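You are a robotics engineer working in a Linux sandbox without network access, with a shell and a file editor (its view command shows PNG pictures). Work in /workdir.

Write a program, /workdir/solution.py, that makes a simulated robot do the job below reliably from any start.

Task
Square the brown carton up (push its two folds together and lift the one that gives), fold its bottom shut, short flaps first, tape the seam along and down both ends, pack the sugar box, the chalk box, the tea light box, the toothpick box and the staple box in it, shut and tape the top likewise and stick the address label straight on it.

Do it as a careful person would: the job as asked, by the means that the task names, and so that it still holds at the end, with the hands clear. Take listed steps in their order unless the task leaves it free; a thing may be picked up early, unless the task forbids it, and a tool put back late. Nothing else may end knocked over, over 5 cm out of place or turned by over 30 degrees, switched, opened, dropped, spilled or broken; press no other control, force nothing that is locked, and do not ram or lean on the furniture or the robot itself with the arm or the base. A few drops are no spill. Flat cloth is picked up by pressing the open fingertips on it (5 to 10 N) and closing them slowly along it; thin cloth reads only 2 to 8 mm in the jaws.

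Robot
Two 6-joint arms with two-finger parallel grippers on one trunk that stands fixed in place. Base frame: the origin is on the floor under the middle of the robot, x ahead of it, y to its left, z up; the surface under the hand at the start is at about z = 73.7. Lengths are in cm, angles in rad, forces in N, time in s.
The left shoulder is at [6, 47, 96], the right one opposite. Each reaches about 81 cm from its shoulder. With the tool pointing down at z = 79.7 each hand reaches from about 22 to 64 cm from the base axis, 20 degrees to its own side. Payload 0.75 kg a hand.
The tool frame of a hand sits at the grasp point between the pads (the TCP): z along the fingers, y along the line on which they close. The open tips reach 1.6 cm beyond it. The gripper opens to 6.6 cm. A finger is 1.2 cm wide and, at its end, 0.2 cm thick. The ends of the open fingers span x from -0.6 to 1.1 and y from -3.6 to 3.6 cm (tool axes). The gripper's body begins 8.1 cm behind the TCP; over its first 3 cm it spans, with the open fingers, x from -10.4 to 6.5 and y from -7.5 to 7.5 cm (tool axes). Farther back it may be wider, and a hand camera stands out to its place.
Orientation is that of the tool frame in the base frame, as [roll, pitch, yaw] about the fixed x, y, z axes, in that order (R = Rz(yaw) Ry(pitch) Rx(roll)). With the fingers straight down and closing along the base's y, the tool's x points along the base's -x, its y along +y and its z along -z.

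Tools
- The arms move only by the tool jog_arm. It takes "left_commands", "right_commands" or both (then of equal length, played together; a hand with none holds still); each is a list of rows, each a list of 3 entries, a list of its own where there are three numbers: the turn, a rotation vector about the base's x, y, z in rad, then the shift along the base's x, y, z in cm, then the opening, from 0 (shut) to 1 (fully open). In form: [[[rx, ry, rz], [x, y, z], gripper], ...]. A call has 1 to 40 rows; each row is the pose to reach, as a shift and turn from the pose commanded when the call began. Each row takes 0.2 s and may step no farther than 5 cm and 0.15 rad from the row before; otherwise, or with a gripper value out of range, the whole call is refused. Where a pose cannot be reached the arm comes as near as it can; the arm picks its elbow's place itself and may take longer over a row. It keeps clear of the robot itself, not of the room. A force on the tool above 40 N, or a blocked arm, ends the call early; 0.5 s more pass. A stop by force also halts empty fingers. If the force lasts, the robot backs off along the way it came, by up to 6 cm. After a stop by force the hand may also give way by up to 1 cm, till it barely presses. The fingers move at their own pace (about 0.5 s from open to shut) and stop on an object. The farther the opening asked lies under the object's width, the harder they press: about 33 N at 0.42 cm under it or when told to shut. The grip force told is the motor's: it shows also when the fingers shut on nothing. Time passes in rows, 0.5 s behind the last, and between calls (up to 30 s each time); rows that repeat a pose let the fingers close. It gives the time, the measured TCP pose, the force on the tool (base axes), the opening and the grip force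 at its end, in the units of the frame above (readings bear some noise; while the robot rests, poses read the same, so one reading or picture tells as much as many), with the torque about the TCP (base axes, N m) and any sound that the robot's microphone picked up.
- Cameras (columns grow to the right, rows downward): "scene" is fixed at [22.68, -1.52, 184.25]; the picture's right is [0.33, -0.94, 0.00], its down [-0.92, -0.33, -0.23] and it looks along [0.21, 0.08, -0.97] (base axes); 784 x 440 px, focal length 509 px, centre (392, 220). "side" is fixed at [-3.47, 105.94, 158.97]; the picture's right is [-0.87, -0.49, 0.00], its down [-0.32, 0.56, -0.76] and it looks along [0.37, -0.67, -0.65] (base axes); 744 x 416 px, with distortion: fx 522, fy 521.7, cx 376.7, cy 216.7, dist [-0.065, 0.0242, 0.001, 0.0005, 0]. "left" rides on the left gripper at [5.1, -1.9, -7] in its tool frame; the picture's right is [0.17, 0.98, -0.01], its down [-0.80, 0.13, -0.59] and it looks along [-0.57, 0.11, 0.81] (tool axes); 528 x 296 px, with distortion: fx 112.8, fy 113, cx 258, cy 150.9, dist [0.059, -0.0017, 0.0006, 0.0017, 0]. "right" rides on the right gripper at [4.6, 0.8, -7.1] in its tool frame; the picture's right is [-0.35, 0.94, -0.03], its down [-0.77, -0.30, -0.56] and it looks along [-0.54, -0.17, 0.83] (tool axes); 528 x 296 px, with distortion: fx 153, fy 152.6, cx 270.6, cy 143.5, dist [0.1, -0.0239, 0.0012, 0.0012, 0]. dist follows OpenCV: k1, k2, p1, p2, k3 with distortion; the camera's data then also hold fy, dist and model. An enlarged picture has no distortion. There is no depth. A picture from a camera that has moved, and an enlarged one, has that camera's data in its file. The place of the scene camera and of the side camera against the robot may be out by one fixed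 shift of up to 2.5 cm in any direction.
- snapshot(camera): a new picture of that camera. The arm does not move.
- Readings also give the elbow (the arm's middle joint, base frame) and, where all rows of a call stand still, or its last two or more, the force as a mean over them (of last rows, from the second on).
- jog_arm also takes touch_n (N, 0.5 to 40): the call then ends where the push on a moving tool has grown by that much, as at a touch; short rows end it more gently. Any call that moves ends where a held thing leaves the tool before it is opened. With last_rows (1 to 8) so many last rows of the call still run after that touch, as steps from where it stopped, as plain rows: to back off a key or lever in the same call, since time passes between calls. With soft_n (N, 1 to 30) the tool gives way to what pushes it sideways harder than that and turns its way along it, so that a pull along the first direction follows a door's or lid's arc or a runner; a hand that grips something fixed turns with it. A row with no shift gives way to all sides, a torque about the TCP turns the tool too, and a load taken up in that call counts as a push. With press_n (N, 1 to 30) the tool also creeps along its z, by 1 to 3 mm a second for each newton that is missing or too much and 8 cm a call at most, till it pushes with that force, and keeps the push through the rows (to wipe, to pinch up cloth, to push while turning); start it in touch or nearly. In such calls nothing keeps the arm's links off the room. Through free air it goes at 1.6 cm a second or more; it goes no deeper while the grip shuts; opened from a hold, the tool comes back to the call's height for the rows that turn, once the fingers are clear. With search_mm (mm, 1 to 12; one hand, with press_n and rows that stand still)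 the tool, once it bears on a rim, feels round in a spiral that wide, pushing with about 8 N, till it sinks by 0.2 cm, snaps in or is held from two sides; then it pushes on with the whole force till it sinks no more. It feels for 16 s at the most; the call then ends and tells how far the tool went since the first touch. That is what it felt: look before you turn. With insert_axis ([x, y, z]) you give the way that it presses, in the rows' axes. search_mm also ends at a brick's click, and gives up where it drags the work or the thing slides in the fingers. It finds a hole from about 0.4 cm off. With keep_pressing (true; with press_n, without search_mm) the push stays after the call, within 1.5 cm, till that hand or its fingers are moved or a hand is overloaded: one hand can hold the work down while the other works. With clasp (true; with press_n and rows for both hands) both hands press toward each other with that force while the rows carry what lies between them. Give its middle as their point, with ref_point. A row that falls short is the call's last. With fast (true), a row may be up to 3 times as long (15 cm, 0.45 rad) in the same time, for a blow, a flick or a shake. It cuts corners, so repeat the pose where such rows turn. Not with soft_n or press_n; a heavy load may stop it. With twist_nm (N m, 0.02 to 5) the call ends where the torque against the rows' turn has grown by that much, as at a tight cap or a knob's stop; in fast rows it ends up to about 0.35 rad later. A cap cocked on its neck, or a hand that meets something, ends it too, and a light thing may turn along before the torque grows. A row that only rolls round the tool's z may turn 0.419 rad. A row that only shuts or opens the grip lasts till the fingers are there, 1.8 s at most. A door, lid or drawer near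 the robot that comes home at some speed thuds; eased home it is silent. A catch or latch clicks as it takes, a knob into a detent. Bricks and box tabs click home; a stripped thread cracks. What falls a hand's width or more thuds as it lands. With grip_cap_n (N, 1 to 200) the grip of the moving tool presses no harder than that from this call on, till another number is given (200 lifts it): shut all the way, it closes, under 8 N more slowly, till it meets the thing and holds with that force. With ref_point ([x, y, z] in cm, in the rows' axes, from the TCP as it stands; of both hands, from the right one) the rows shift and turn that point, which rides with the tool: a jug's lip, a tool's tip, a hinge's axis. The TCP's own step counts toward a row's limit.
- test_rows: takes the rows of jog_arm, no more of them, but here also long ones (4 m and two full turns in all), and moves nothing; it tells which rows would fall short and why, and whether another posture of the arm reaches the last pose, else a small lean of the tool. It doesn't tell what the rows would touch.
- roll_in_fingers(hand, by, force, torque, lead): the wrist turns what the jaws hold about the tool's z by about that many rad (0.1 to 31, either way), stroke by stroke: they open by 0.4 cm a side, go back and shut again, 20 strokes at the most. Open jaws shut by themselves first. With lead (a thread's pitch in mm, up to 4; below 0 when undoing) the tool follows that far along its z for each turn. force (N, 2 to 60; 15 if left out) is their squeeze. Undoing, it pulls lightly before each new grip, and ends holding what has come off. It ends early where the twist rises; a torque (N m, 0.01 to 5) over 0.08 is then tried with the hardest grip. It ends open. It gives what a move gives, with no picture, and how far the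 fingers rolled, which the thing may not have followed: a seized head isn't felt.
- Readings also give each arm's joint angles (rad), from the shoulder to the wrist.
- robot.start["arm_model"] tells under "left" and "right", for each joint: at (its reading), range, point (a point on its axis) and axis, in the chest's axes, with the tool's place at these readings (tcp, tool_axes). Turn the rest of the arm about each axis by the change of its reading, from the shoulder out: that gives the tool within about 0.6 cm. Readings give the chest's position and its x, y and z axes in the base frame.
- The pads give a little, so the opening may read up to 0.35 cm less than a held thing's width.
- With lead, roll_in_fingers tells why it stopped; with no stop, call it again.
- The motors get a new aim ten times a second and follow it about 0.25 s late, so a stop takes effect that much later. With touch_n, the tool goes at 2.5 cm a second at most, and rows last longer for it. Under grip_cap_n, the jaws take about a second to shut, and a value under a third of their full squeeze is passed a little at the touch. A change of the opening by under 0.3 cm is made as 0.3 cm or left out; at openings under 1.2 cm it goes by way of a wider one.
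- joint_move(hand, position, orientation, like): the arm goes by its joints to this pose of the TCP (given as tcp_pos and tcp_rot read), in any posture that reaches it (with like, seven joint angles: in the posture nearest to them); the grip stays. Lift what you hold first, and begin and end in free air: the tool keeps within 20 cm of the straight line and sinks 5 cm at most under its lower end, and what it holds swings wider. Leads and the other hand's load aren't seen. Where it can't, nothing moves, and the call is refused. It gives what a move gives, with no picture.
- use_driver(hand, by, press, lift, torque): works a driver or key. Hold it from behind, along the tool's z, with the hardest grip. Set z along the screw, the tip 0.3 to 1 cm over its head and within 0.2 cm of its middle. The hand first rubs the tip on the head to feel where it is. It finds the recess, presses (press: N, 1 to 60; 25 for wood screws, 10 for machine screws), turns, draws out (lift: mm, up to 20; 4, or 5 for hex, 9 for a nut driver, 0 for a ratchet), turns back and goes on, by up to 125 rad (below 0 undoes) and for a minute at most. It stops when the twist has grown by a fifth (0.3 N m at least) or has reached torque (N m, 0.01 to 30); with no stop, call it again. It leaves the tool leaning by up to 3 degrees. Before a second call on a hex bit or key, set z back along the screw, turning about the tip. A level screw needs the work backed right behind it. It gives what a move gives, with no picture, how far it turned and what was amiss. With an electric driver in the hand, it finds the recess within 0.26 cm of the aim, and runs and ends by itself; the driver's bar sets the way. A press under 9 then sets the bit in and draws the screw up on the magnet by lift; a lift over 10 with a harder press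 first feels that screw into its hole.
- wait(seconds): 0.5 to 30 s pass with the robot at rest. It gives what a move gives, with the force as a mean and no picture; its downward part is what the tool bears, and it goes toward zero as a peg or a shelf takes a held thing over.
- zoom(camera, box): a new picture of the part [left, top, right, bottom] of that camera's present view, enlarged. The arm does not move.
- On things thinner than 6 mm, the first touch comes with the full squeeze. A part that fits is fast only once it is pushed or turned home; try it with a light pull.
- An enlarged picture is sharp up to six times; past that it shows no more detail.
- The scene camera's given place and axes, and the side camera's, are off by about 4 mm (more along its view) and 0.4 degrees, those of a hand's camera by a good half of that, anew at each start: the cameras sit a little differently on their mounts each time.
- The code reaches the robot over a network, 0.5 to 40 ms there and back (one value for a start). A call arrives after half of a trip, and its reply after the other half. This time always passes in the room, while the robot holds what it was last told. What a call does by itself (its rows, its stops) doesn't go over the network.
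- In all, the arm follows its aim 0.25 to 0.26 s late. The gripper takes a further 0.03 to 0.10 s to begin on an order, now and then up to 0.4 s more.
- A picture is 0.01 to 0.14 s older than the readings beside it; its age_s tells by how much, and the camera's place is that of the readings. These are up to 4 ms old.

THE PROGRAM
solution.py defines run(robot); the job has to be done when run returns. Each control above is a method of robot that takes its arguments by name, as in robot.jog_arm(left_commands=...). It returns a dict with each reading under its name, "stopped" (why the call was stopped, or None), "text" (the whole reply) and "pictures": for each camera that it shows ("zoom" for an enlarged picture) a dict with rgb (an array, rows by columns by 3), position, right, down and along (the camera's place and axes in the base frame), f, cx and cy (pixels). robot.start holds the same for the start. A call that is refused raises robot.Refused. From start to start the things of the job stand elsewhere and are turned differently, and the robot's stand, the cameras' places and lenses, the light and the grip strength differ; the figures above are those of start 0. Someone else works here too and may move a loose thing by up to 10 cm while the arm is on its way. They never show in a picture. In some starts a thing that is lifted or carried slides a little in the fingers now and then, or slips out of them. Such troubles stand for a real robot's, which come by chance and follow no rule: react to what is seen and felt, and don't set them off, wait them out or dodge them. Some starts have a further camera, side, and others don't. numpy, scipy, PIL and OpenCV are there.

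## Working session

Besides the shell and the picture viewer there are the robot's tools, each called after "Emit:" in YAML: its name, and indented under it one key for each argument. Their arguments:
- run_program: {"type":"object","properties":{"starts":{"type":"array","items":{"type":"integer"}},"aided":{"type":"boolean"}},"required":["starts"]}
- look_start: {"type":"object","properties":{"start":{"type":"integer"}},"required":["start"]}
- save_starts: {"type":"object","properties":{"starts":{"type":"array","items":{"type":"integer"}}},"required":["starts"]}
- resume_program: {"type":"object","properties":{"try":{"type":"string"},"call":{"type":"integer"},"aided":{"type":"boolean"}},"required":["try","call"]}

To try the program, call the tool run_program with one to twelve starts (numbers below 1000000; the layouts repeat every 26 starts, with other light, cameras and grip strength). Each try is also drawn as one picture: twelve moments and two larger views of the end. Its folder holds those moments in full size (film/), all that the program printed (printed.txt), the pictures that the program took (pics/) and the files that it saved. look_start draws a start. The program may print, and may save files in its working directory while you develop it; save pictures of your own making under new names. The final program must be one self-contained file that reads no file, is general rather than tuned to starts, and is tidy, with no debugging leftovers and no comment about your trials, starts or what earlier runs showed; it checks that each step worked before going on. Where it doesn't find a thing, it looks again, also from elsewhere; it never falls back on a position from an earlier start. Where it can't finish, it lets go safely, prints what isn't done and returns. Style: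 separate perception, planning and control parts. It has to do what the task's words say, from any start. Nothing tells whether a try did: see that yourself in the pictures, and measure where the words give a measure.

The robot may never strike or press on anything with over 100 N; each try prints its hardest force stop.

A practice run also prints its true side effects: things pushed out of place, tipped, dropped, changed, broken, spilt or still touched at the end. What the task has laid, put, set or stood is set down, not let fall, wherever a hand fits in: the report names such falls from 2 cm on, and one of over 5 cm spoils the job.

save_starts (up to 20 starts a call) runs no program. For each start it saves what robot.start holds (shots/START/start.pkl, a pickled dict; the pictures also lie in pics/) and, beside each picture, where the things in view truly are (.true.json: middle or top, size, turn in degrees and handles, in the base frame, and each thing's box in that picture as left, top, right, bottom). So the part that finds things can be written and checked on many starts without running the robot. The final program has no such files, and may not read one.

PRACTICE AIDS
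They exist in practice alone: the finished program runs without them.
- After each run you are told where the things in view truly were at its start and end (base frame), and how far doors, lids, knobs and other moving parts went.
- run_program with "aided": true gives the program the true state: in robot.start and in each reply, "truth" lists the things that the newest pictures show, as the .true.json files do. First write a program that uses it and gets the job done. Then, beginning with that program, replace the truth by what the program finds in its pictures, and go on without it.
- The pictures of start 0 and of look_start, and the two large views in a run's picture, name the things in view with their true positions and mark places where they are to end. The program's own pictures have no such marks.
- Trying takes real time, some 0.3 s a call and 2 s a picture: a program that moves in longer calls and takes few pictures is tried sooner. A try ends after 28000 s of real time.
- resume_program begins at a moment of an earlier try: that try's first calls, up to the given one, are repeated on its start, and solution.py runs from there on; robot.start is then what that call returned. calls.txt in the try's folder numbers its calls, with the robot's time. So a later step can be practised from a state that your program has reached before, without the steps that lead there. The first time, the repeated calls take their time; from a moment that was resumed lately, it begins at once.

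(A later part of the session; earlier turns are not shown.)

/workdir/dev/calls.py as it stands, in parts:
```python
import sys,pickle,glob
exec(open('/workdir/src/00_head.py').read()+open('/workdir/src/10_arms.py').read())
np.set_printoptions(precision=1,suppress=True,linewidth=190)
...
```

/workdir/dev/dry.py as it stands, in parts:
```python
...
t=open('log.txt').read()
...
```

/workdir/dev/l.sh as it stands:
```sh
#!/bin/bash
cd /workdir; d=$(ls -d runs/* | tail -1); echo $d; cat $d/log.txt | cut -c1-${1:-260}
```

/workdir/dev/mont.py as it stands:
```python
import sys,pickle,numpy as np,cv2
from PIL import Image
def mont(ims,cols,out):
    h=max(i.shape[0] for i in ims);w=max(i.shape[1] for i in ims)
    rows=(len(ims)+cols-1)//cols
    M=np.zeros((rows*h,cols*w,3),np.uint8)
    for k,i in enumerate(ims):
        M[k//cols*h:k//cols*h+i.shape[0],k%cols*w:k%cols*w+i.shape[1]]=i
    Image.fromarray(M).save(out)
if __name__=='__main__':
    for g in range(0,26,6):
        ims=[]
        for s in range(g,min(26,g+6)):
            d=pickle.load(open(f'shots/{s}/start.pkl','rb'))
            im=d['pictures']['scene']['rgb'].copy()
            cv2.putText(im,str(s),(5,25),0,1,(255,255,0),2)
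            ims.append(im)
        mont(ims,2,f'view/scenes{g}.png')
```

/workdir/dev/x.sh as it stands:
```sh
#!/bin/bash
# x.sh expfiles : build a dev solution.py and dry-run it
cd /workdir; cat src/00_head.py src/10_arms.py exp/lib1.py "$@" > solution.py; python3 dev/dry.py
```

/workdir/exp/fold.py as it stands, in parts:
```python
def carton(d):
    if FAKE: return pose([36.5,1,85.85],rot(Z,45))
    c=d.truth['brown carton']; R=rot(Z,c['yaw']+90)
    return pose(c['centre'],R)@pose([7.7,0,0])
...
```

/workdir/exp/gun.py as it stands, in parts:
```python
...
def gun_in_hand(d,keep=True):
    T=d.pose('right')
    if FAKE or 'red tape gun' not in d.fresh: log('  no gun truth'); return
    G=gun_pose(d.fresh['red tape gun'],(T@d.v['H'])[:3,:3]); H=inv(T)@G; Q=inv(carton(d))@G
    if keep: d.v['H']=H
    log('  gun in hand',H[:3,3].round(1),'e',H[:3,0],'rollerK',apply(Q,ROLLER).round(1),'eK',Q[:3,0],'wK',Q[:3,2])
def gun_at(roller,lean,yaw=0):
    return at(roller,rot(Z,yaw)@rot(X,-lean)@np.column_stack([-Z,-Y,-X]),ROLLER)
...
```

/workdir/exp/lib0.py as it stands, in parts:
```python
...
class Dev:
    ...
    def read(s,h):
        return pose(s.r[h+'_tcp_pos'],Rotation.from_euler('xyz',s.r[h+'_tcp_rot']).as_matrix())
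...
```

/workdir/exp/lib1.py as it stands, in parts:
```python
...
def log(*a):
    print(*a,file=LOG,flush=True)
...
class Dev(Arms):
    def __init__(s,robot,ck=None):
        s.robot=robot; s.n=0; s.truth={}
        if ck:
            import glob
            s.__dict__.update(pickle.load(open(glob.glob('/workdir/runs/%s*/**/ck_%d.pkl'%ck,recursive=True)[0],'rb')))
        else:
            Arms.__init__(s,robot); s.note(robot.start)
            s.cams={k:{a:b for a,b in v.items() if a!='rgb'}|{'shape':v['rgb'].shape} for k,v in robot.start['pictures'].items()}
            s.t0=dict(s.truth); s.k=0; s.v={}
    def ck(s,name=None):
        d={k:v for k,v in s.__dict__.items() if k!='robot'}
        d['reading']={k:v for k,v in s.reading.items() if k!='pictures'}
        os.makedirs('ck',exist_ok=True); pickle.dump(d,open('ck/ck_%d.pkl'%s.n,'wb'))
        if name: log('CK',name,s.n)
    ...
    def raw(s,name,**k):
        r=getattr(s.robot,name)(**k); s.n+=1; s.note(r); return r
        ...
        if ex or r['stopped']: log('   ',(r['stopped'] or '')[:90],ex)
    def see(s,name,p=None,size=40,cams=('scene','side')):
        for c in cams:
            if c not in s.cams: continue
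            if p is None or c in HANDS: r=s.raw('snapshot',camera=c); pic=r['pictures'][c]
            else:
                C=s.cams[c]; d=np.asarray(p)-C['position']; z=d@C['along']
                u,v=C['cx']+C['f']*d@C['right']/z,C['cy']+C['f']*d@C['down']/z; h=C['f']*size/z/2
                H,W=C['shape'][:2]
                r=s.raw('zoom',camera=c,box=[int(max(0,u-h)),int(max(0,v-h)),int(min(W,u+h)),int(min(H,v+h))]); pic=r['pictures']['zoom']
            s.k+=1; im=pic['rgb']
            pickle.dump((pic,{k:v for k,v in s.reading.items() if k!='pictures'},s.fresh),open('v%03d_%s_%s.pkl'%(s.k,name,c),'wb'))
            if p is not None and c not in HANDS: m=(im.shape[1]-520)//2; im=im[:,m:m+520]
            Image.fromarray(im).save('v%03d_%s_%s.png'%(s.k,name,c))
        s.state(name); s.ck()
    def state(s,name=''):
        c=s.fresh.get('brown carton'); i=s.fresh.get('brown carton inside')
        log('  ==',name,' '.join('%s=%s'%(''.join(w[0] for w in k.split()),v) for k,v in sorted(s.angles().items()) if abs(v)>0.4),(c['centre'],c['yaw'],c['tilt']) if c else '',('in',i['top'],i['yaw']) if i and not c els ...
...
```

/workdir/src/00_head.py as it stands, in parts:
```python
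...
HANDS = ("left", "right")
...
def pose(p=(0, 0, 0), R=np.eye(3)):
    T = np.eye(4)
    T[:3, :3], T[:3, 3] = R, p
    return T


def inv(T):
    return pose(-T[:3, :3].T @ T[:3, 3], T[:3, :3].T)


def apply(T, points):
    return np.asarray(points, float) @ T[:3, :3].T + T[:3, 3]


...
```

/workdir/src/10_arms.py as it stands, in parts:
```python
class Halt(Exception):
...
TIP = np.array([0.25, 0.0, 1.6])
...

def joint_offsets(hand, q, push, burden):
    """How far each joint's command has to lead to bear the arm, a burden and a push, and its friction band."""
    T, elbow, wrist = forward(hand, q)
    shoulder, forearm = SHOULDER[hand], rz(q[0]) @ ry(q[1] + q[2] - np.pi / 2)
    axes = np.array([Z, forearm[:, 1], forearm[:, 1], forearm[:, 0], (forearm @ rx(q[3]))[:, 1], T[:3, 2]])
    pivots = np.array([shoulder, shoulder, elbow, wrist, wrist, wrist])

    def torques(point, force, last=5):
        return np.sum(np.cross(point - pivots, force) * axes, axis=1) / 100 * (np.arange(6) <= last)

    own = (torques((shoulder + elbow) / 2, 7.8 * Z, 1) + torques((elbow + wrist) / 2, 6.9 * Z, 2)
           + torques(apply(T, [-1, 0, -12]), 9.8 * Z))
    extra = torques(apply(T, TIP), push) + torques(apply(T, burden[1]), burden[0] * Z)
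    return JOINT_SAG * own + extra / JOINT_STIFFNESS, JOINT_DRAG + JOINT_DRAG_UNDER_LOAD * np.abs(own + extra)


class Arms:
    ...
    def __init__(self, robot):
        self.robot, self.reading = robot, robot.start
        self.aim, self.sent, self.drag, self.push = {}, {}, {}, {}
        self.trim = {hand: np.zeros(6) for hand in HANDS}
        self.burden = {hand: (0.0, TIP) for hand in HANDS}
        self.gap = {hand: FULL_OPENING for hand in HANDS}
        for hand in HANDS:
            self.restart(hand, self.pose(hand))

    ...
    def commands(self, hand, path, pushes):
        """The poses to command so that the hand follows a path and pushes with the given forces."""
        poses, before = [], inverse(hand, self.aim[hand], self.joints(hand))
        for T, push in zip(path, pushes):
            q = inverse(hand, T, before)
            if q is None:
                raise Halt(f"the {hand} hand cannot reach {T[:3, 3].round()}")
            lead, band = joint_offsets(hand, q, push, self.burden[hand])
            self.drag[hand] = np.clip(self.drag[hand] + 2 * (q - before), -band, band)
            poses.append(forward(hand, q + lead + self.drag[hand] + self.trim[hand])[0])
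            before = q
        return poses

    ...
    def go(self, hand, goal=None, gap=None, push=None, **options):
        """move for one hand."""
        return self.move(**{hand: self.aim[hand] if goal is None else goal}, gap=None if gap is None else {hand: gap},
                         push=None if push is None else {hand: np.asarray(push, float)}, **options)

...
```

```bash
cd /workdir && dev/l.sh 200 | tail -n +5; python3 dev/v.py c=4 s=0.7 g=0.7 'v*'
```

```text
#73 r [ 39.5 -24.2  74.8] e [-0.12 -0.08  0.12] 0.0 F [1 1 2] o 5.3
#74 r [ 39.5 -24.2  74.8] e [-0.14 -0.06  0.08] 0.2 F [ 0 -2  7] o 2.21
#75 r [ 41.9 -30.1 106.3] e [ 0.19 -0.19 -0.16] 0.5 F [ 2  0 -6] o 2.18
  == up bb=53.0 bw=91.5 fb=52.5 lb=88.2 lw=88.5 rb=88.2 ([31.9, -4.7, 85.8], -44.0, 90) 
  gun in hand [-2.5  0.2 -2.7] e [ 0.72 -0.05  0.69] rollerK [-17.2 -34.2   4.1] eK [ 0.23 -0.37 -0.9 ] wK [ 0.4  -0.81  0.44]
#78 r [ 42.3 -29.9 106. ] e [-0.09 -0.07 -0.41] 0.6 F [ 5  2 -3] o 2.18
#80 r [ 46.4 -28.3 114.3] e [ 0.07  0.02 -0.26] 0.6 F [-4 -2 -4] o 2.18
  == up bb=53.0 bw=91.5 fb=52.5 lb=88.2 lw=88.5 rb=88.2 ([31.9, -4.7, 85.8], -44.0, 90) 
  gun in hand [-4.1 -1.5  0. ] e [ 1.   -0.04  0.06] rollerK [ -5.3 -29.2  11.7] eK [ 0.5  -0.22 -0.84] wK [-0.77  0.34 -0.54]
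CK gun 82
left margin -0.32 0.54
#84 l [34.   4.  99.7] e [-0.21  0.15 -0.77] 1.0 F [ 0 -1 -4] o 6.58
#85 l [34.1  3.9 93.7] e [-0.07  0.13  0.22] 0.2 F [0 0 6] o 6.55
  ==  bb=63.9 bw=91.5 fb=61.8 lb=88.6 lw=88.5 rb=88.7 rw=88.5 ([31.9, -4.7, 85.8], -44.0, 90) 
#86 l [34.1  3.9 91.4] e [-0.04  0.14  0.3 ] 0.3 F [-2  0 19] o 6.42
  == held bb=90.3 bw=91.5 fb=89.2 lb=90.0 lw=88.5 rb=90.0 ([31.9, -4.7, 85.8], -44.0, 90) 
#87 r [ 48.   -7.7 105.4] e [-0.14  0.24 -0.73] 1.1 F [ 0  0 -2] o 2.18
  == pre bb=90.3 bw=91.5 fb=89.3 lb=90.0 lw=88.5 rb=90.0 ([31.9, -4.7, 85.8], -44.0, 90) 
  gun in hand [-4.  -1.4 -0.2] e [1.   0.   0.06] rollerK [ -0.6 -12.5   0.3] eK [-0.01 -0.04 -1.  ] wK [-1.   -0.05  0.02]
CK pre 90
/workdir/runs/045_start8 7
```

View /workdir/view/a.png

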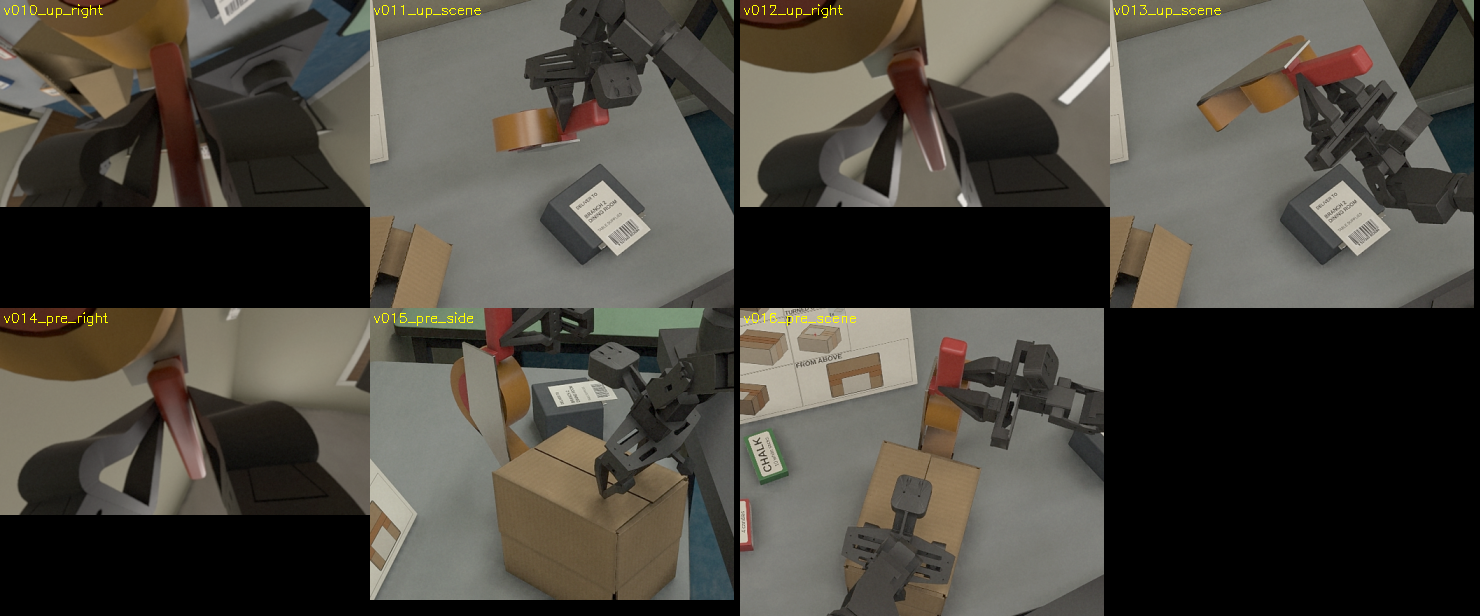

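```bash
cd /workdir && cat > exp/e26.py <<'E'
def main(robot):
    d=Dev(robot,('045',90)); K=carton(d)
    W=lambda *a:K@gun_at(*a)@inv(d.v['H'])
    def step(ps,l,f,cams=('scene',)):
        d.go('right',[W([0,*p],l) for p in ps],speed=3,push=K[:3,:3]@[0,*f]); d.see('t',apply(K,[0,-8,8]),30,cams); gun_in_hand(d,False)
    step([(-12.5,0.5)],2,(0,0))
    step([(-11.6,0.5)],2,(2,0))
    step([(-11.6,3.5)],2,(2,0))
    step([(-11.6,5.4),(-11.4,6.1),(-10.7,6.5),(-9,6.5)],2,(0,-4),('scene','side'))
    step([(-5,6.5)],8,(0,-5),('scene','side'))
E
dev/x.sh exp/sq.py exp/turn.py exp/fold.py exp/gun.py exp/e26.py
```

```text
DRY ok
```

Emit:
resume_program:
  try: "045_start8"
  call: 90
  aided: true

```text
start 8: the program ran to its end; ended at 178 s after 12 calls; force stops 0; side effects: branch carton back bottom is still touched; branch carton front bottom is still touched; tape gun is still touched; picture: runs/046_start8/film.png
truly, at the start (base frame, cm): brown carton middle [35.6, 12.9, 73.4], turned -95.0 degrees; sugar box middle [36.2, 35.0, 75.0], turned 71.0 degrees; brown carton inside top [31.1, 13.2, 81.0], turned -95.0 degrees; chalk box middle [64.1, 14.6, 74.3], turned -6.0 degrees; tea light box middle [54.4, 24.1, 74.9], turned -22.0 degrees; toothpick box middle [67.4, 27.3, 74.9], turned 80.0 degrees; staple box middle [48.9, 48.4, 74.5], turned 83.0 degrees; address label middle [35.0, -40.8, 80.7], turned -79.0 degrees; brown carton back bottom flap middle [25.5, -1.4, 74.3], turned to 0.0 degrees (shut 90.0, open 0.0); brown carton back wall middle [34.4, -2.1, 74.3], turned to 178.0 degrees (shut 90.0, open 0.0); brown carton front bottom flap middle [26.7, 13.6, 73.4], turned to 0.0 degrees (shut 90.0, open 0.0); brown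 carton back top flap middle [43.3, -2.8, 74.3], turned to 0.0 degrees (shut 90.0, open 0.0); brown carton left bottom flap middle [27.3, 16.5, 74.0], turned to 0.0 degrees (shut 90.0, open 0.0); brown carton left wall middle [35.8, 15.9, 74.0], turned to 2.0 degrees (shut 90.0, open 0.0); brown carton front top flap middle [44.4, 12.2, 73.4], turned to 0.0 degrees (shut 90.0, open 0.0); brown carton left top flap middle [44.3, 15.2, 74.0], turned to 0.0 degrees (shut 90.0, open 0.0)
truly, at the end (base frame, cm): brown carton middle [31.9, -4.6, 85.8], turned -44.0 degrees; sugar box middle [36.2, 35.0, 75.0], turned 71.0 degrees; brown carton inside top [37.2, 0.9, 90.3], turned -44.0 degrees; chalk box middle [64.1, 14.6, 74.3], turned -6.0 degrees; tea light box middle [54.4, 24.1, 74.9], turned -22.0 degrees; toothpick box middle [67.4, 27.3, 74.9], turned 80.0 degrees; staple box middle [48.9, 48.4, 74.5], turned 83.0 degrees; address label middle [35.0, -40.8, 80.7], turned -79.0 degrees; brown carton left bottom flap middle [32.3, 5.5, 90.5], turned to 90.0 degrees (shut 90.0, open 0.0); brown carton front bottom flap middle [34.5, -1.9, 90.9], turned to 90.1 degrees (shut 90.0, open 0.0); brown carton back bottom flap middle [40.1, 3.4, 90.9], turned to 90.3 degrees (shut 90.0, open 0.0); red tape gun middle [44.2, -7.2, 106.8], turned -79.0 degrees; brown carton left wall middle [29.6, 8.2, 85.8], turned to 88.4 degrees (shut 90.0, open 0.0); brown carton back wall middle [42.8, 6.2, 85.8], turned to 91.6 degrees (shut 90.0, open 0.0); brown carton right bottom flap middle [42.4, -3.9, 90.5], turned to 90.0 degrees (shut 90.0, open 0.0); brown carton left top flap middle [29.6, 8.2, 77.3], turned to -0.0 degrees (shut 90.0, open 0.0)
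truly, parts that move: brown carton back bottom flap turns from 90 (shut) to 0 (open) degrees: 0 at the start, 0 to 90.3 on the way, 90.3 at the end; brown carton back wall turns from 90 (shut) to 0 (open) degrees: 178 at the start, 91.5 to 178 on the way, 91.6 at the end; brown carton front bottom flap turns from 90 (shut) to 0 (open) degrees: 0 at the start, 0 to 90.1 on the way, 90.1 at the end; brown carton back top flap turns from 90 (shut) to 0 (open) degrees: 0 at the start, 0 to 0 on the way, 0 at the end; brown carton left bottom flap turns from 90 (shut) to 0 (open) degrees: 0 at the start, 0 to 90 on the way, 90 at the end; brown carton left wall turns from 90 (shut) to 0 (open) degrees: 2 at the start, 2 to 88.5 on the way, 88.4 at the end; brown carton front top flap turns from 90 (shut) to 0 (open) degrees: 0 at the start, 0 to 0 on the way, 0 at the end; brown carton left top flap turns from 90 (shut) to 0 (open) degrees: 0 at the start, 0 to 0 on the way, -0 at the end
```

```bash
cd /workdir && dev/l.sh 200; python3 dev/v.py c=4 s=0.7 g=0.7 'v*'
```

```text
runs/046_start8
#91 r [ 48.1  -7.7 105. ] e [-0.15 -0.01 -0.57] 1.0 F [ 0  0 -3] o 2.18
  == t bb=90.3 bw=91.5 fb=89.4 lb=90.0 lw=88.5 rb=90.0 ([31.9, -4.7, 85.8], -44.0, 90) 
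  gun in hand [-3.6 -1.5  1. ] e [ 0.98  0.02 -0.2 ] rollerK [ -5.8 -11.9   0.6] eK [-0.28 -0.   -0.96] wK [-0.96 -0.11  0.27]
#93 r [ 47.5  -7.1 104.9] e [-0.11 -0.02 -0.69] 1.8 F [ 3  0 -3] o 2.18
  == t bb=90.3 bw=91.5 fb=89.4 lb=90.0 lw=88.5 rb=90.0 ([31.9, -4.7, 85.8], -44.0, 90) 
  gun in hand [-3.6 -1.4  1.1] e [ 0.98  0.   -0.19] rollerK [ -4.8 -12.    0.1] eK [-0.26 -0.06 -0.96] wK [-0.96  0.06  0.26]
#95 r [ 47.4  -6.9 108.3] e [-0.13  0.13 -0.3 ] 2.1 F [ 2  0 -8] o 2.18
  == t bb=90.3 bw=91.6 fb=89.5 lb=90.0 lw=88.4 rb=90.0 ([31.9, -4.7, 85.8], -44.0, 90) 
  gun in hand [-3.6 -1.3  1.1] e [ 0.98 -0.   -0.17] rollerK [ -4.2 -12.1   3.3] eK [-0.24 -0.07 -0.97] wK [-0.97  0.07  0.24]
#97 r [ 46.7  -6.2 111.1] e [ 1.05 -0.96 -0.47] 2.8 F [ 4 -2 -3] o 2.18
  == t bb=90.3 bw=91.6 fb=89.5 lb=90.0 lw=88.4 rb=90.0 ([31.9, -4.7, 85.8], -44.0, 90) 
  gun in hand [-3.5 -1.2  1.1] e [ 0.98 -0.01 -0.18] rollerK [ -4.5 -11.2   6.1] eK [-0.25 -0.08 -0.96] wK [-0.97  0.07  0.25]
#100 r [ 42.6  -2.1 111.3] e [ 1.21 -1.01 -0.29] 3.4 F [ 0 -5 -1] o 2.42
  == t bb=90.3 bw=91.6 fb=90.1 lb=90.0 lw=88.4 rb=90.0 ([31.9, -4.6, 85.8], -44.0, 90) 
  gun in hand [-3.  -0.5  1.1] e [ 0.97 -0.18 -0.17] rollerK [ -4.2 -10.9   6.3] eK [-0.24 -0.35 -0.9 ] wK [-0.97  0.13  0.21]
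/workdir/runs/046_start8 7
```

View /workdir/view/a.png

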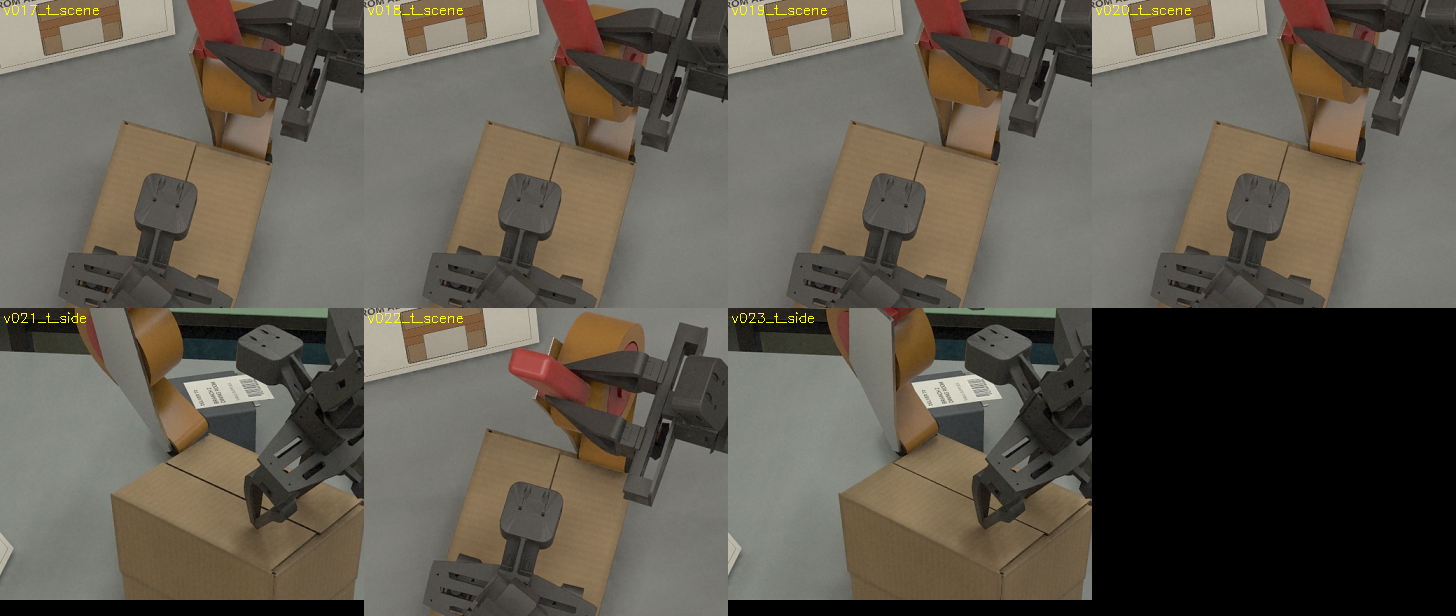

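```bash
cd /workdir && python3 - <<'E'
s=open('exp/gun.py').read()
s=s.replace("""    log('  gun in hand',H[:3,3].round(1),'e',H[:3,0],'rollerK',apply(Q,ROLLER).round(1),'eK',Q[:3,0],'wK',Q[:3,2])""",
"""    log('  gun',apply(inv(H),[0,0,0]).round(1),'rel %.0f twist %.0f'%(np.degrees(np.arccos(H[2,0])),-np.degrees(H[1,0])),'rollerK',apply(Q,ROLLER).round(1),'lean %.0f side %.0f yaw %.0f'%(np.degrees(np.arctan2(-Q[1,0],-Q[2,0])),np.degrees(Q[2,2]),np.degrees(Q[1,2])))
    return Q""")
open('exp/gun.py','w').write(s)
s=open('exp/lib1.py').read()
s=s.replace("def see(s,name,p=None,size=40,cams=('scene','side')):","def see(s,name,p=None,size=40,cams=('scene','side'),quiet=False):").replace("        s.state(name); s.ck()","        quiet or s.state(name); s.ck()")
open('exp/lib1.py','w').write(s)
E
cat > exp/e26.py <<'E'
def main(robot):
    d=Dev(robot,('045',90)); K=carton(d)
    W=lambda *a:K@gun_at(*a)@inv(d.v['H'])
    def look(keep,cams=('scene',),n='q'): d.see(n,apply(K,[0,-8,8]),30,cams,True); gun_in_hand(d,keep)
    def step(ps,l,f,cams=('scene',),keep=False,n='q'):
        d.go('right',[W([0,*p],l) for p in ps],speed=3,push=K[:3,:3]@[0,*f]); look(keep,cams,n)
    d.raw('wait',seconds=1); look(True)
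    step([(-14,0.5)],0,(0,0),keep=True)
    step([(-13,0.5)],-3,(0,0),keep=True)
    step([(-11.6,0.5)],-3,(2,0),n='t')
    step([(-11.6,3.5)],-3,(2,0))
    step([(-11.6,5.4),(-11.4,6.4),(-10.7,6.9),(-9,6.9)],-3,(0,0),('side','scene'),n='t')
    step([(-5,6.8)],0,(0,-2),('side','scene'),n='t')
    step([(-5,10)],0,(0,0),('side','scene'),n='t')
E
dev/x.sh exp/sq.py exp/turn.py exp/fold.py exp/gun.py exp/e26.py
```

```text
DRY ok
```

Emit:
resume_program:
  try: "045_start8"
  call: 90
  aided: true

```text
start 8: the program ran to its end; ended at 183 s after 19 calls; force stops 0; side effects: branch carton back bottom is still touched; branch carton front bottom is still touched; tape gun is still touched; picture: runs/047_start8/film.png
truly, at the start (base frame, cm): brown carton middle [35.6, 12.9, 73.4], turned -95.0 degrees; sugar box middle [36.2, 35.0, 75.0], turned 71.0 degrees; brown carton inside top [31.1, 13.2, 81.0], turned -95.0 degrees; chalk box middle [64.1, 14.6, 74.3], turned -6.0 degrees; tea light box middle [54.4, 24.1, 74.9], turned -22.0 degrees; toothpick box middle [67.4, 27.3, 74.9], turned 80.0 degrees; staple box middle [48.9, 48.4, 74.5], turned 83.0 degrees; address label middle [35.0, -40.8, 80.7], turned -79.0 degrees; brown carton back bottom flap middle [25.5, -1.4, 74.3], turned to 0.0 degrees (shut 90.0, open 0.0); brown carton back wall middle [34.4, -2.1, 74.3], turned to 178.0 degrees (shut 90.0, open 0.0); brown carton front bottom flap middle [26.7, 13.6, 73.4], turned to 0.0 degrees (shut 90.0, open 0.0); brown carton back top flap middle [43.3, -2.8, 74.3], turned to 0.0 degrees (shut 90.0, open 0.0); brown carton left bottom flap middle [27.3, 16.5, 74.0], turned to 0.0 degrees (shut 90.0, open 0.0); brown carton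 left wall middle [35.8, 15.9, 74.0], turned to 2.0 degrees (shut 90.0, open 0.0); brown carton front top flap middle [44.4, 12.2, 73.4], turned to 0.0 degrees (shut 90.0, open 0.0); brown carton left top flap middle [44.3, 15.2, 74.0], turned to 0.0 degrees (shut 90.0, open 0.0)
truly, at the end (base frame, cm): brown carton middle [31.9, -4.7, 85.8], turned -44.0 degrees; sugar box middle [36.2, 35.0, 75.0], turned 71.0 degrees; brown carton inside top [37.2, 0.9, 90.3], turned -44.0 degrees; chalk box middle [64.1, 14.6, 74.3], turned -6.0 degrees; tea light box middle [54.4, 24.1, 74.9], turned -22.0 degrees; toothpick box middle [67.4, 27.3, 74.9], turned 80.0 degrees; staple box middle [48.9, 48.4, 74.5], turned 83.0 degrees; address label middle [35.0, -40.8, 80.7], turned -79.0 degrees; brown carton left bottom flap middle [32.3, 5.4, 90.5], turned to 90.0 degrees (shut 90.0, open 0.0); brown carton front bottom flap middle [34.5, -1.9, 90.9], turned to 89.8 degrees (shut 90.0, open 0.0); brown carton back bottom flap middle [40.1, 3.4, 90.9], turned to 90.3 degrees (shut 90.0, open 0.0); red tape gun middle [44.5, -5.8, 109.3], turned -159.0 degrees; brown carton left wall middle [29.6, 8.2, 85.8], turned to 88.4 degrees (shut 90.0, open 0.0); brown carton back wall middle [42.8, 6.2, 85.8], turned to 91.6 degrees (shut 90.0, open 0.0); brown carton right bottom flap middle [42.4, -3.9, 90.5], turned to 90.0 degrees (shut 90.0, open 0.0); brown carton left top flap middle [29.6, 8.2, 77.3], turned to -0.0 degrees (shut 90.0, open 0.0)
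truly, parts that move: brown carton back bottom flap turns from 90 (shut) to 0 (open) degrees: 0 at the start, 0 to 90.3 on the way, 90.3 at the end; brown carton back wall turns from 90 (shut) to 0 (open) degrees: 178 at the start, 91.5 to 178 on the way, 91.6 at the end; brown carton front bottom flap turns from 90 (shut) to 0 (open) degrees: 0 at the start, 0 to 89.9 on the way, 89.8 at the end; brown carton back top flap turns from 90 (shut) to 0 (open) degrees: 0 at the start, 0 to 0 on the way, 0 at the end; brown carton left bottom flap turns from 90 (shut) to 0 (open) degrees: 0 at the start, 0 to 90 on the way, 90 at the end; brown carton left wall turns from 90 (shut) to 0 (open) degrees: 2 at the start, 2 to 88.5 on the way, 88.4 at the end; brown carton front top flap turns from 90 (shut) to 0 (open) degrees: 0 at the start, 0 to 0 on the way, 0 at the end; brown carton left top flap turns from 90 (shut) to 0 (open) degrees: 0 at the start, 0 to 0 on the way, -0 at the end
```

```bash
cd /workdir && dev/l.sh 200; python3 dev/v.py c=4 s=0.7 g=0.7 'v*_t_*'
```

```text
runs/047_start8
  gun [ 3.9 -1.4  0.4] rel 101 twist -0 rollerK [ -5.  -12.7   0.7] lean 3 side 15 yaw 0
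#93 r [ 49.6  -9.4 105.3] e [ 0.04 -0.12 -0.76] 1.1 F [ 0  1 -1] o 2.18
  gun [ 4.  -1.6  0.4] rel 100 twist 0 rollerK [ -0.3 -14.4  -0.1] lean 0 side 1 yaw 1
#95 r [ 49.5  -9.3 105.2] e [ 0.08 -0.15 -0.58] 0.8 F [ 0  0 -2] o 2.18
  gun [ 4.1 -1.6  0.3] rel 101 twist 0 rollerK [ -0.5 -13.1   0. ] lean -3 side 1 yaw -2
#97 r [ 48.4  -8.2 104.9] e [-0.09 -0.02 -0.86] 1.7 F [ 2  0 -4] o 2.18
  gun [ 4.  -1.6  0.5] rel 100 twist 1 rollerK [ -0.1 -12.1  -0.5] lean -2 side 1 yaw 3
#99 r [ 48.5  -8.  108.4] e [-0.03  0.16 -0.31] 1.8 F [ 3 -1 -8] o 2.18
  gun [ 3.9 -1.6  0.4] rel 101 twist 1 rollerK [ -0.1 -12.2   3. ] lean -1 side 1 yaw 1
#101 r [ 46.8  -6.3 112.1] e [ 0.17  0.1  -0.04] 0.5 F [ 5  4 -8] o 2.18
  gun [ 3.9 -1.5  0.3] rel 101 twist 1 rollerK [ 0.2 -8.9  6.7] lean -3 side 0 yaw -0
#104 r [ 43.1  -2.8 112. ] e [ 0.06  0.06 -0.11] 0.8 F [-2 -2 -5] o 2.18
  gun [ 3.8 -1.5  0.6] rel 101 twist 1 rollerK [ 0.3 -4.8  6.5] lean -0 side 1 yaw 4
#107 r [ 43.1  -2.7 115. ] e [ 0.08  0.23 -0.37] 0.8 F [ 1  2 -7] o 2.18
  gun [ 3.8 -1.4  0.6] rel 101 twist 0 rollerK [ 0.3 -4.6  9.4] lean -1 side 1 yaw 3
/workdir/runs/047_start8 7
```

View /workdir/view/a.png

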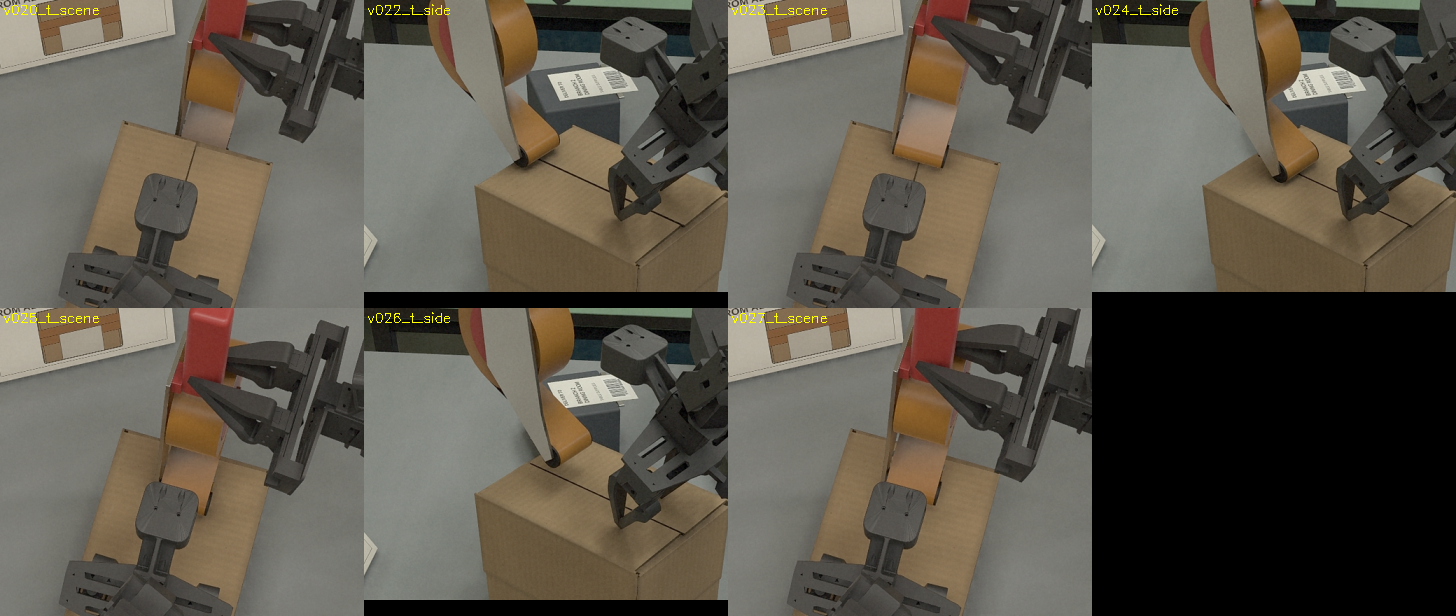

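```bash
cd /workdir && cat >> exp/gun.py <<'E'
class Taper:
    def __init__(s,d): s.d=d; s.K=carton(d)
    def W(s,p,l): return s.K@gun_at([0,*p],l)@inv(s.d.v['H'])
    def look(s,keep=False,cams=('scene',),n='q',y=-8):
        s.d.see(n,apply(s.K,[0,y,6]),32,cams,True); return gun_in_hand(s.d,keep)
    def step(s,ps,f=(0,0),**k):
        d=s.d; d.go('right',[s.W(p[:2],p[2]) for p in ps],speed=4,turn=15,push=s.K[:3,:3]@[0,*f]); return s.look(**k)
E
python3 - <<'E'
s=open('/workdir/src/10_arms.py').read()
s=s.replace("def joint_offsets(hand, q, push, burden):","def joint_offsets(hand, q, push, contact, burden):").replace("torques(apply(T, TIP), push)","torques(apply(T, contact), push)")
s=s.replace("joint_offsets(hand, q, push, self.burden[hand])","joint_offsets(hand, q, push, self.contact[hand], self.burden[hand])")
s=s.replace("        self.gap = {hand: FULL","        self.contact = {hand: TIP for hand in HANDS}\n        self.gap = {hand: FULL")
open('/workdir/src/10_arms.py','w').write(s)
s=open('/workdir/exp/lib1.py').read()
s=s.replace("s.robot=robot; s.n=0;","s.robot=robot; s.contact={h:TIP for h in HANDS}; s.n=0;")
open('/workdir/exp/lib1.py','w').write(s)
E
cat > exp/e26.py <<'E'
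def main(robot):
    d=Dev(robot,('047',94)); t=Taper(d); V=dict(cams=('side','scene'),n='t')
    d.contact['right']=apply(d.v['H'],ROLLER)
    t.step([(-14,0.5,-45)],keep=True)
    t.step([(-13,0.5,-45)],keep=True)
    t.step([(-11.8,0.5,-45)],(6,-3),**V)
    t.step([(-11.8,4.5,-45)],(6,-3))
    t.step([(-11.8,5.4,-45),(-11.4,6.2,-25)],(3,-4))
    t.step([(-10.7,6.5,-5),(-9,6.5,5)],(0,-7),**V)
    t.step([(-5,6.5,8)],(0,-7))
    t.step([(-5,10,0)],**V)
E
dev/x.sh exp/sq.py exp/turn.py exp/fold.py exp/gun.py exp/e26.py
```

```text
DRY ok
```

Emit:
resume_program:
  try: "047_start8"
  call: 94
  aided: true

```text
start 8: the program ran to its end; ended at 192 s after 19 calls; force stops 0; side effects: branch carton back bottom is still touched; branch carton front bottom is still touched; tape gun is still touched; picture: runs/048_start8/film.png
truly, at the start (base frame, cm): brown carton middle [35.6, 12.9, 73.4], turned -95.0 degrees; sugar box middle [36.2, 35.0, 75.0], turned 71.0 degrees; brown carton inside top [31.1, 13.2, 81.0], turned -95.0 degrees; chalk box middle [64.1, 14.6, 74.3], turned -6.0 degrees; tea light box middle [54.4, 24.1, 74.9], turned -22.0 degrees; toothpick box middle [67.4, 27.3, 74.9], turned 80.0 degrees; staple box middle [48.9, 48.4, 74.5], turned 83.0 degrees; address label middle [35.0, -40.8, 80.7], turned -79.0 degrees; brown carton back bottom flap middle [25.5, -1.4, 74.3], turned to 0.0 degrees (shut 90.0, open 0.0); brown carton back wall middle [34.4, -2.1, 74.3], turned to 178.0 degrees (shut 90.0, open 0.0); brown carton front bottom flap middle [26.7, 13.6, 73.4], turned to 0.0 degrees (shut 90.0, open 0.0); brown carton back top flap middle [43.3, -2.8, 74.3], turned to 0.0 degrees (shut 90.0, open 0.0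); brown carton left bottom flap middle [27.3, 16.5, 74.0], turned to 0.0 degrees (shut 90.0, open 0.0); brown carton left wall middle [35.8, 15.9, 74.0], turned to 2.0 degrees (shut 90.0, open 0.0); brown carton front top flap middle [44.4, 12.2, 73.4], turned to 0.0 degrees (shut 90.0, open 0.0); brown carton left top flap middle [44.3, 15.2, 74.0], turned to 0.0 degrees (shut 90.0, open 0.0)
truly, at the end (base frame, cm): brown carton middle [31.9, -4.6, 85.8], turned -44.0 degrees; sugar box middle [36.2, 35.0, 75.0], turned 71.0 degrees; brown carton inside top [37.2, 0.9, 90.3], turned -44.0 degrees; chalk box middle [64.1, 14.6, 74.3], turned -6.0 degrees; tea light box middle [54.4, 24.1, 74.9], turned -22.0 degrees; toothpick box middle [67.4, 27.3, 74.9], turned 80.0 degrees; staple box middle [48.9, 48.4, 74.5], turned 83.0 degrees; address label middle [35.0, -40.8, 80.7], turned -79.0 degrees; brown carton left bottom flap middle [32.3, 5.5, 90.5], turned to 90.0 degrees (shut 90.0, open 0.0); brown carton front bottom flap middle [34.5, -1.9, 90.9], turned to 89.7 degrees (shut 90.0, open 0.0); brown carton back bottom flap middle [40.2, 3.4, 90.9], turned to 90.3 degrees (shut 90.0, open 0.0); red tape gun middle [45.0, -5.8, 107.6], turned 126.0 degrees; brown carton left wall middle [29.6, 8.2, 85.8], turned to 88.4 degrees (shut 90.0, open 0.0); brown carton back wall middle [42.8, 6.2, 85.8], turned to 91.6 degrees (shut 90.0, open 0.0); brown carton right bottom flap middle [42.4, -3.9, 90.5], turned to 90.0 degrees (shut 90.0, open 0.0); brown carton left top flap middle [29.6, 8.2, 77.3], turned to -0.0 degrees (shut 90.0, open 0.0)
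truly, parts that move: brown carton back bottom flap turns from 90 (shut) to 0 (open) degrees: 0 at the start, 0 to 90.3 on the way, 90.3 at the end; brown carton back wall turns from 90 (shut) to 0 (open) degrees: 178 at the start, 91.5 to 178 on the way, 91.6 at the end; brown carton front bottom flap turns from 90 (shut) to 0 (open) degrees: 0 at the start, 0 to 89.7 on the way, 89.7 at the end; brown carton back top flap turns from 90 (shut) to 0 (open) degrees: 0 at the start, 0 to 0 on the way, 0 at the end; brown carton left bottom flap turns from 90 (shut) to 0 (open) degrees: 0 at the start, 0 to 90 on the way, 90 at the end; brown carton left wall turns from 90 (shut) to 0 (open) degrees: 2 at the start, 2 to 88.5 on the way, 88.4 at the end; brown carton front top flap turns from 90 (shut) to 0 (open) degrees: 0 at the start, 0 to 0 on the way, 0 at the end; brown carton left top flap turns from 90 (shut) to 0 (open) degrees: 0 at the start, 0 to 0 on the way, -0 at the end
```

```bash
cd /workdir && dev/l.sh 200; python3 dev/v.py c=4 s=0.7 g=0.7 'v*_t_*'
```

```text
runs/048_start8
#95 r [ 59.2 -18.6  98.8] e [-0.02 -0.01 -0.18] 1.3 F [-4 -2 -1] o 2.18
  gun [ 5.1 -1.1  0.1] rel 99 twist 1 rollerK [  0.4 -15.    1. ] lean -43 side -1 yaw 2
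#97 r [ 58.  -17.3  97.2] e [-0.13 -0.02 -0.56] 1.0 F [ 1  0 -2] o 2.18
  gun [ 5.1 -1.1  0.1] rel 98 twist 1 rollerK [ -0.2 -13.1  -0.2] lean -44 side 1 yaw 0
#99 r [ 56.6 -15.4  96.7] e [-0.66  0.98 -1.07] 2.7 F [ 6 -1 -6] o 2.29
  gun [ 4.9 -1.2  0.1] rel 98 twist 6 rollerK [ -0.2 -12.2  -2.5] lean -38 side 1 yaw -1
#102 r [ 56.4 -15.  100.5] e [-0.86  1.36 -1.25] 3.5 F [ 3 -2 -9] o 2.31
  gun [ 4.8 -1.2  0.2] rel 98 twist 6 rollerK [ -0.1 -12.1   0.9] lean -36 side 2 yaw -0
#104 r [ 52.9 -11.9 106.5] e [-0.68  0.95 -1.27] 2.1 F [ 6  3 -8] o 2.31
  gun [ 4.4 -1.4  0.2] rel 98 twist 7 rollerK [ -0.3 -12.2   3.2] lean -19 side 2 yaw 0
#106 r [ 46.2  -5.4 108.9] e [ 0.96 -0.68 -1.95] 3.2 F [ 5  1 -8] o 2.24
  gun [ 3.4 -1.5  0.4] rel 100 twist 3 rollerK [ -1.  -12.2   3. ] lean 9 side 4 yaw 1
#109 r [ 43.1  -2.6 108.9] e [ 1.46 -1.25 -1.91] 4.3 F [ 1 -6 -5] o 2.44
  gun [ 2.8 -1.3  0.6] rel 99 twist 11 rollerK [ -0.5 -12.3   3.2] lean 21 side 2 yaw 4
#111 r [ 43.6  -3.  113.8] e [ 0.08  0.11 -0.39] 0.7 F [ 1  2 -8] o 2.21
     ['heard: rip']
  gun [ 3.2 -1.5  0.5] rel 98 twist -1 rollerK [ 0.3 -4.6  7.8] lean -2 side 0 yaw -2
/workdir/runs/048_start8 6
```

View /workdir/view/a.png

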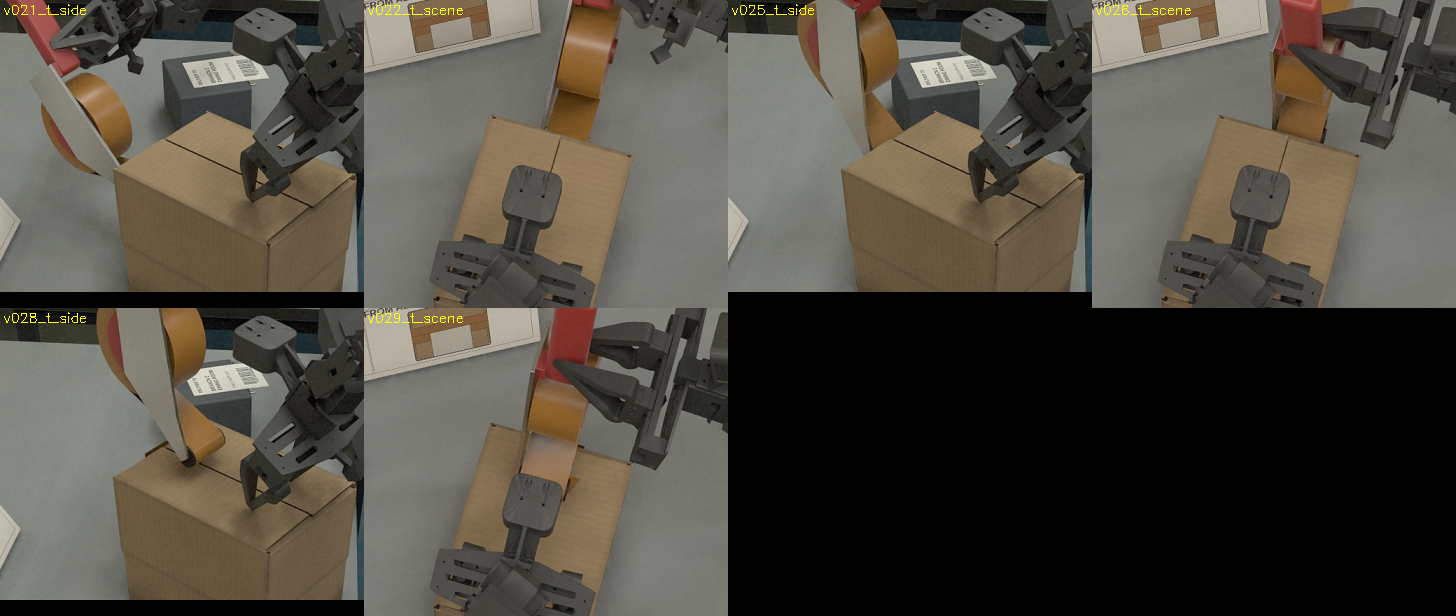

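```bash
cd /workdir && python3 - <<'E'
s=open('exp/gun.py').read()
s=s[:s.index('class Taper')]+'''class Taper:
    def __init__(s,d): s.d=d; s.K=carton(d); d.v.setdefault('off',np.zeros(3))
    def W(s,p,l): return pose(-s.d.v['off'])@s.K@gun_at([0,*p],l)@inv(s.d.v['H'])
    def look(s,keep=False,cams=('scene',),n='q',y=-8):
        d=s.d; d.see(n,apply(s.K,[0,y,6]),32,cams,True); Q=gun_in_hand(d,keep)
        if keep and Q is not None:
            H=d.v['H']; H[:3,3]=-H[:3,:3]@[4,0,0.3]; d.contact['right']=apply(H,ROLLER)
            d.v['off']=apply(carton(d)@Q,ROLLER)-apply(d.aim['right']@H,ROLLER); log('  offK',s.K[:3,:3].T@d.v['off'])
        return Q
    def step(s,ps,f=(0,0),**k):
        d=s.d; d.go('right',[s.W(p[:2],p[2]) for p in ps],speed=4,turn=15,push=s.K[:3,:3]@[0,*f]); log('>',ps[-1],f); return s.look(**k)
'''
open('exp/gun.py','w').write(s)
E
cat > exp/e26.py <<'E'
def main(robot):
    d=Dev(robot,('047',94)); t=Taper(d); V=dict(cams=('side','scene'),n='t')
    t.look(True)
    t.step([(-14,0.5,-25)],keep=True)
    t.step([(-11.9,0.5,-25)],(3,0))
    t.step([(-11.9,3.5,-5)],(2,0))
    t.step([(-11.9,5.2,10)],(2,0))
    t.step([(-11.4,6.0,15)],(1.5,-0.5))
    t.step([(-10.5,6.4,20)],(1,-1.5))
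    t.step([(-9,6.4,20)],(0,-3))
    t.step([(-6,6.4,20)],(0,-3),**V)
    for z in (7,7.6,8.2,9): t.step([(-6,z,20)])
    t.step([(-6,11,20)],**V)
E
dev/x.sh exp/sq.py exp/turn.py exp/fold.py exp/gun.py exp/e26.py
```

```text
DRY call 110 arms 1.5 bracket finger 3 / 4
DRY call 113 arms 1.8 bracket finger 0 / 1
DRY call 115 arms 2.1 bracket finger 0 / 1
DRY call 117 arms 2.4 bracket finger 0 / 1
DRY call 119 arms 2.7 bracket plate 0 / 1
DRY call 121 arms 2.8 bracket plate 0 / 3
DRY ok
```

```bash
cd /workdir && sed -i 's/(-6,6.4,20)/(-6,6.4,14)/; s/(-6,z,20)/(-6,z,14)/; s/(-6,11,20)/(-6,11,14)/' exp/e26.py; dev/x.sh exp/sq.py exp/turn.py exp/fold.py exp/gun.py exp/e26.py
```

```text
DRY call 110 arms 3.1 bracket finger 1 / 2
DRY call 113 arms 3.4 bracket finger 0 / 1
DRY ok
```

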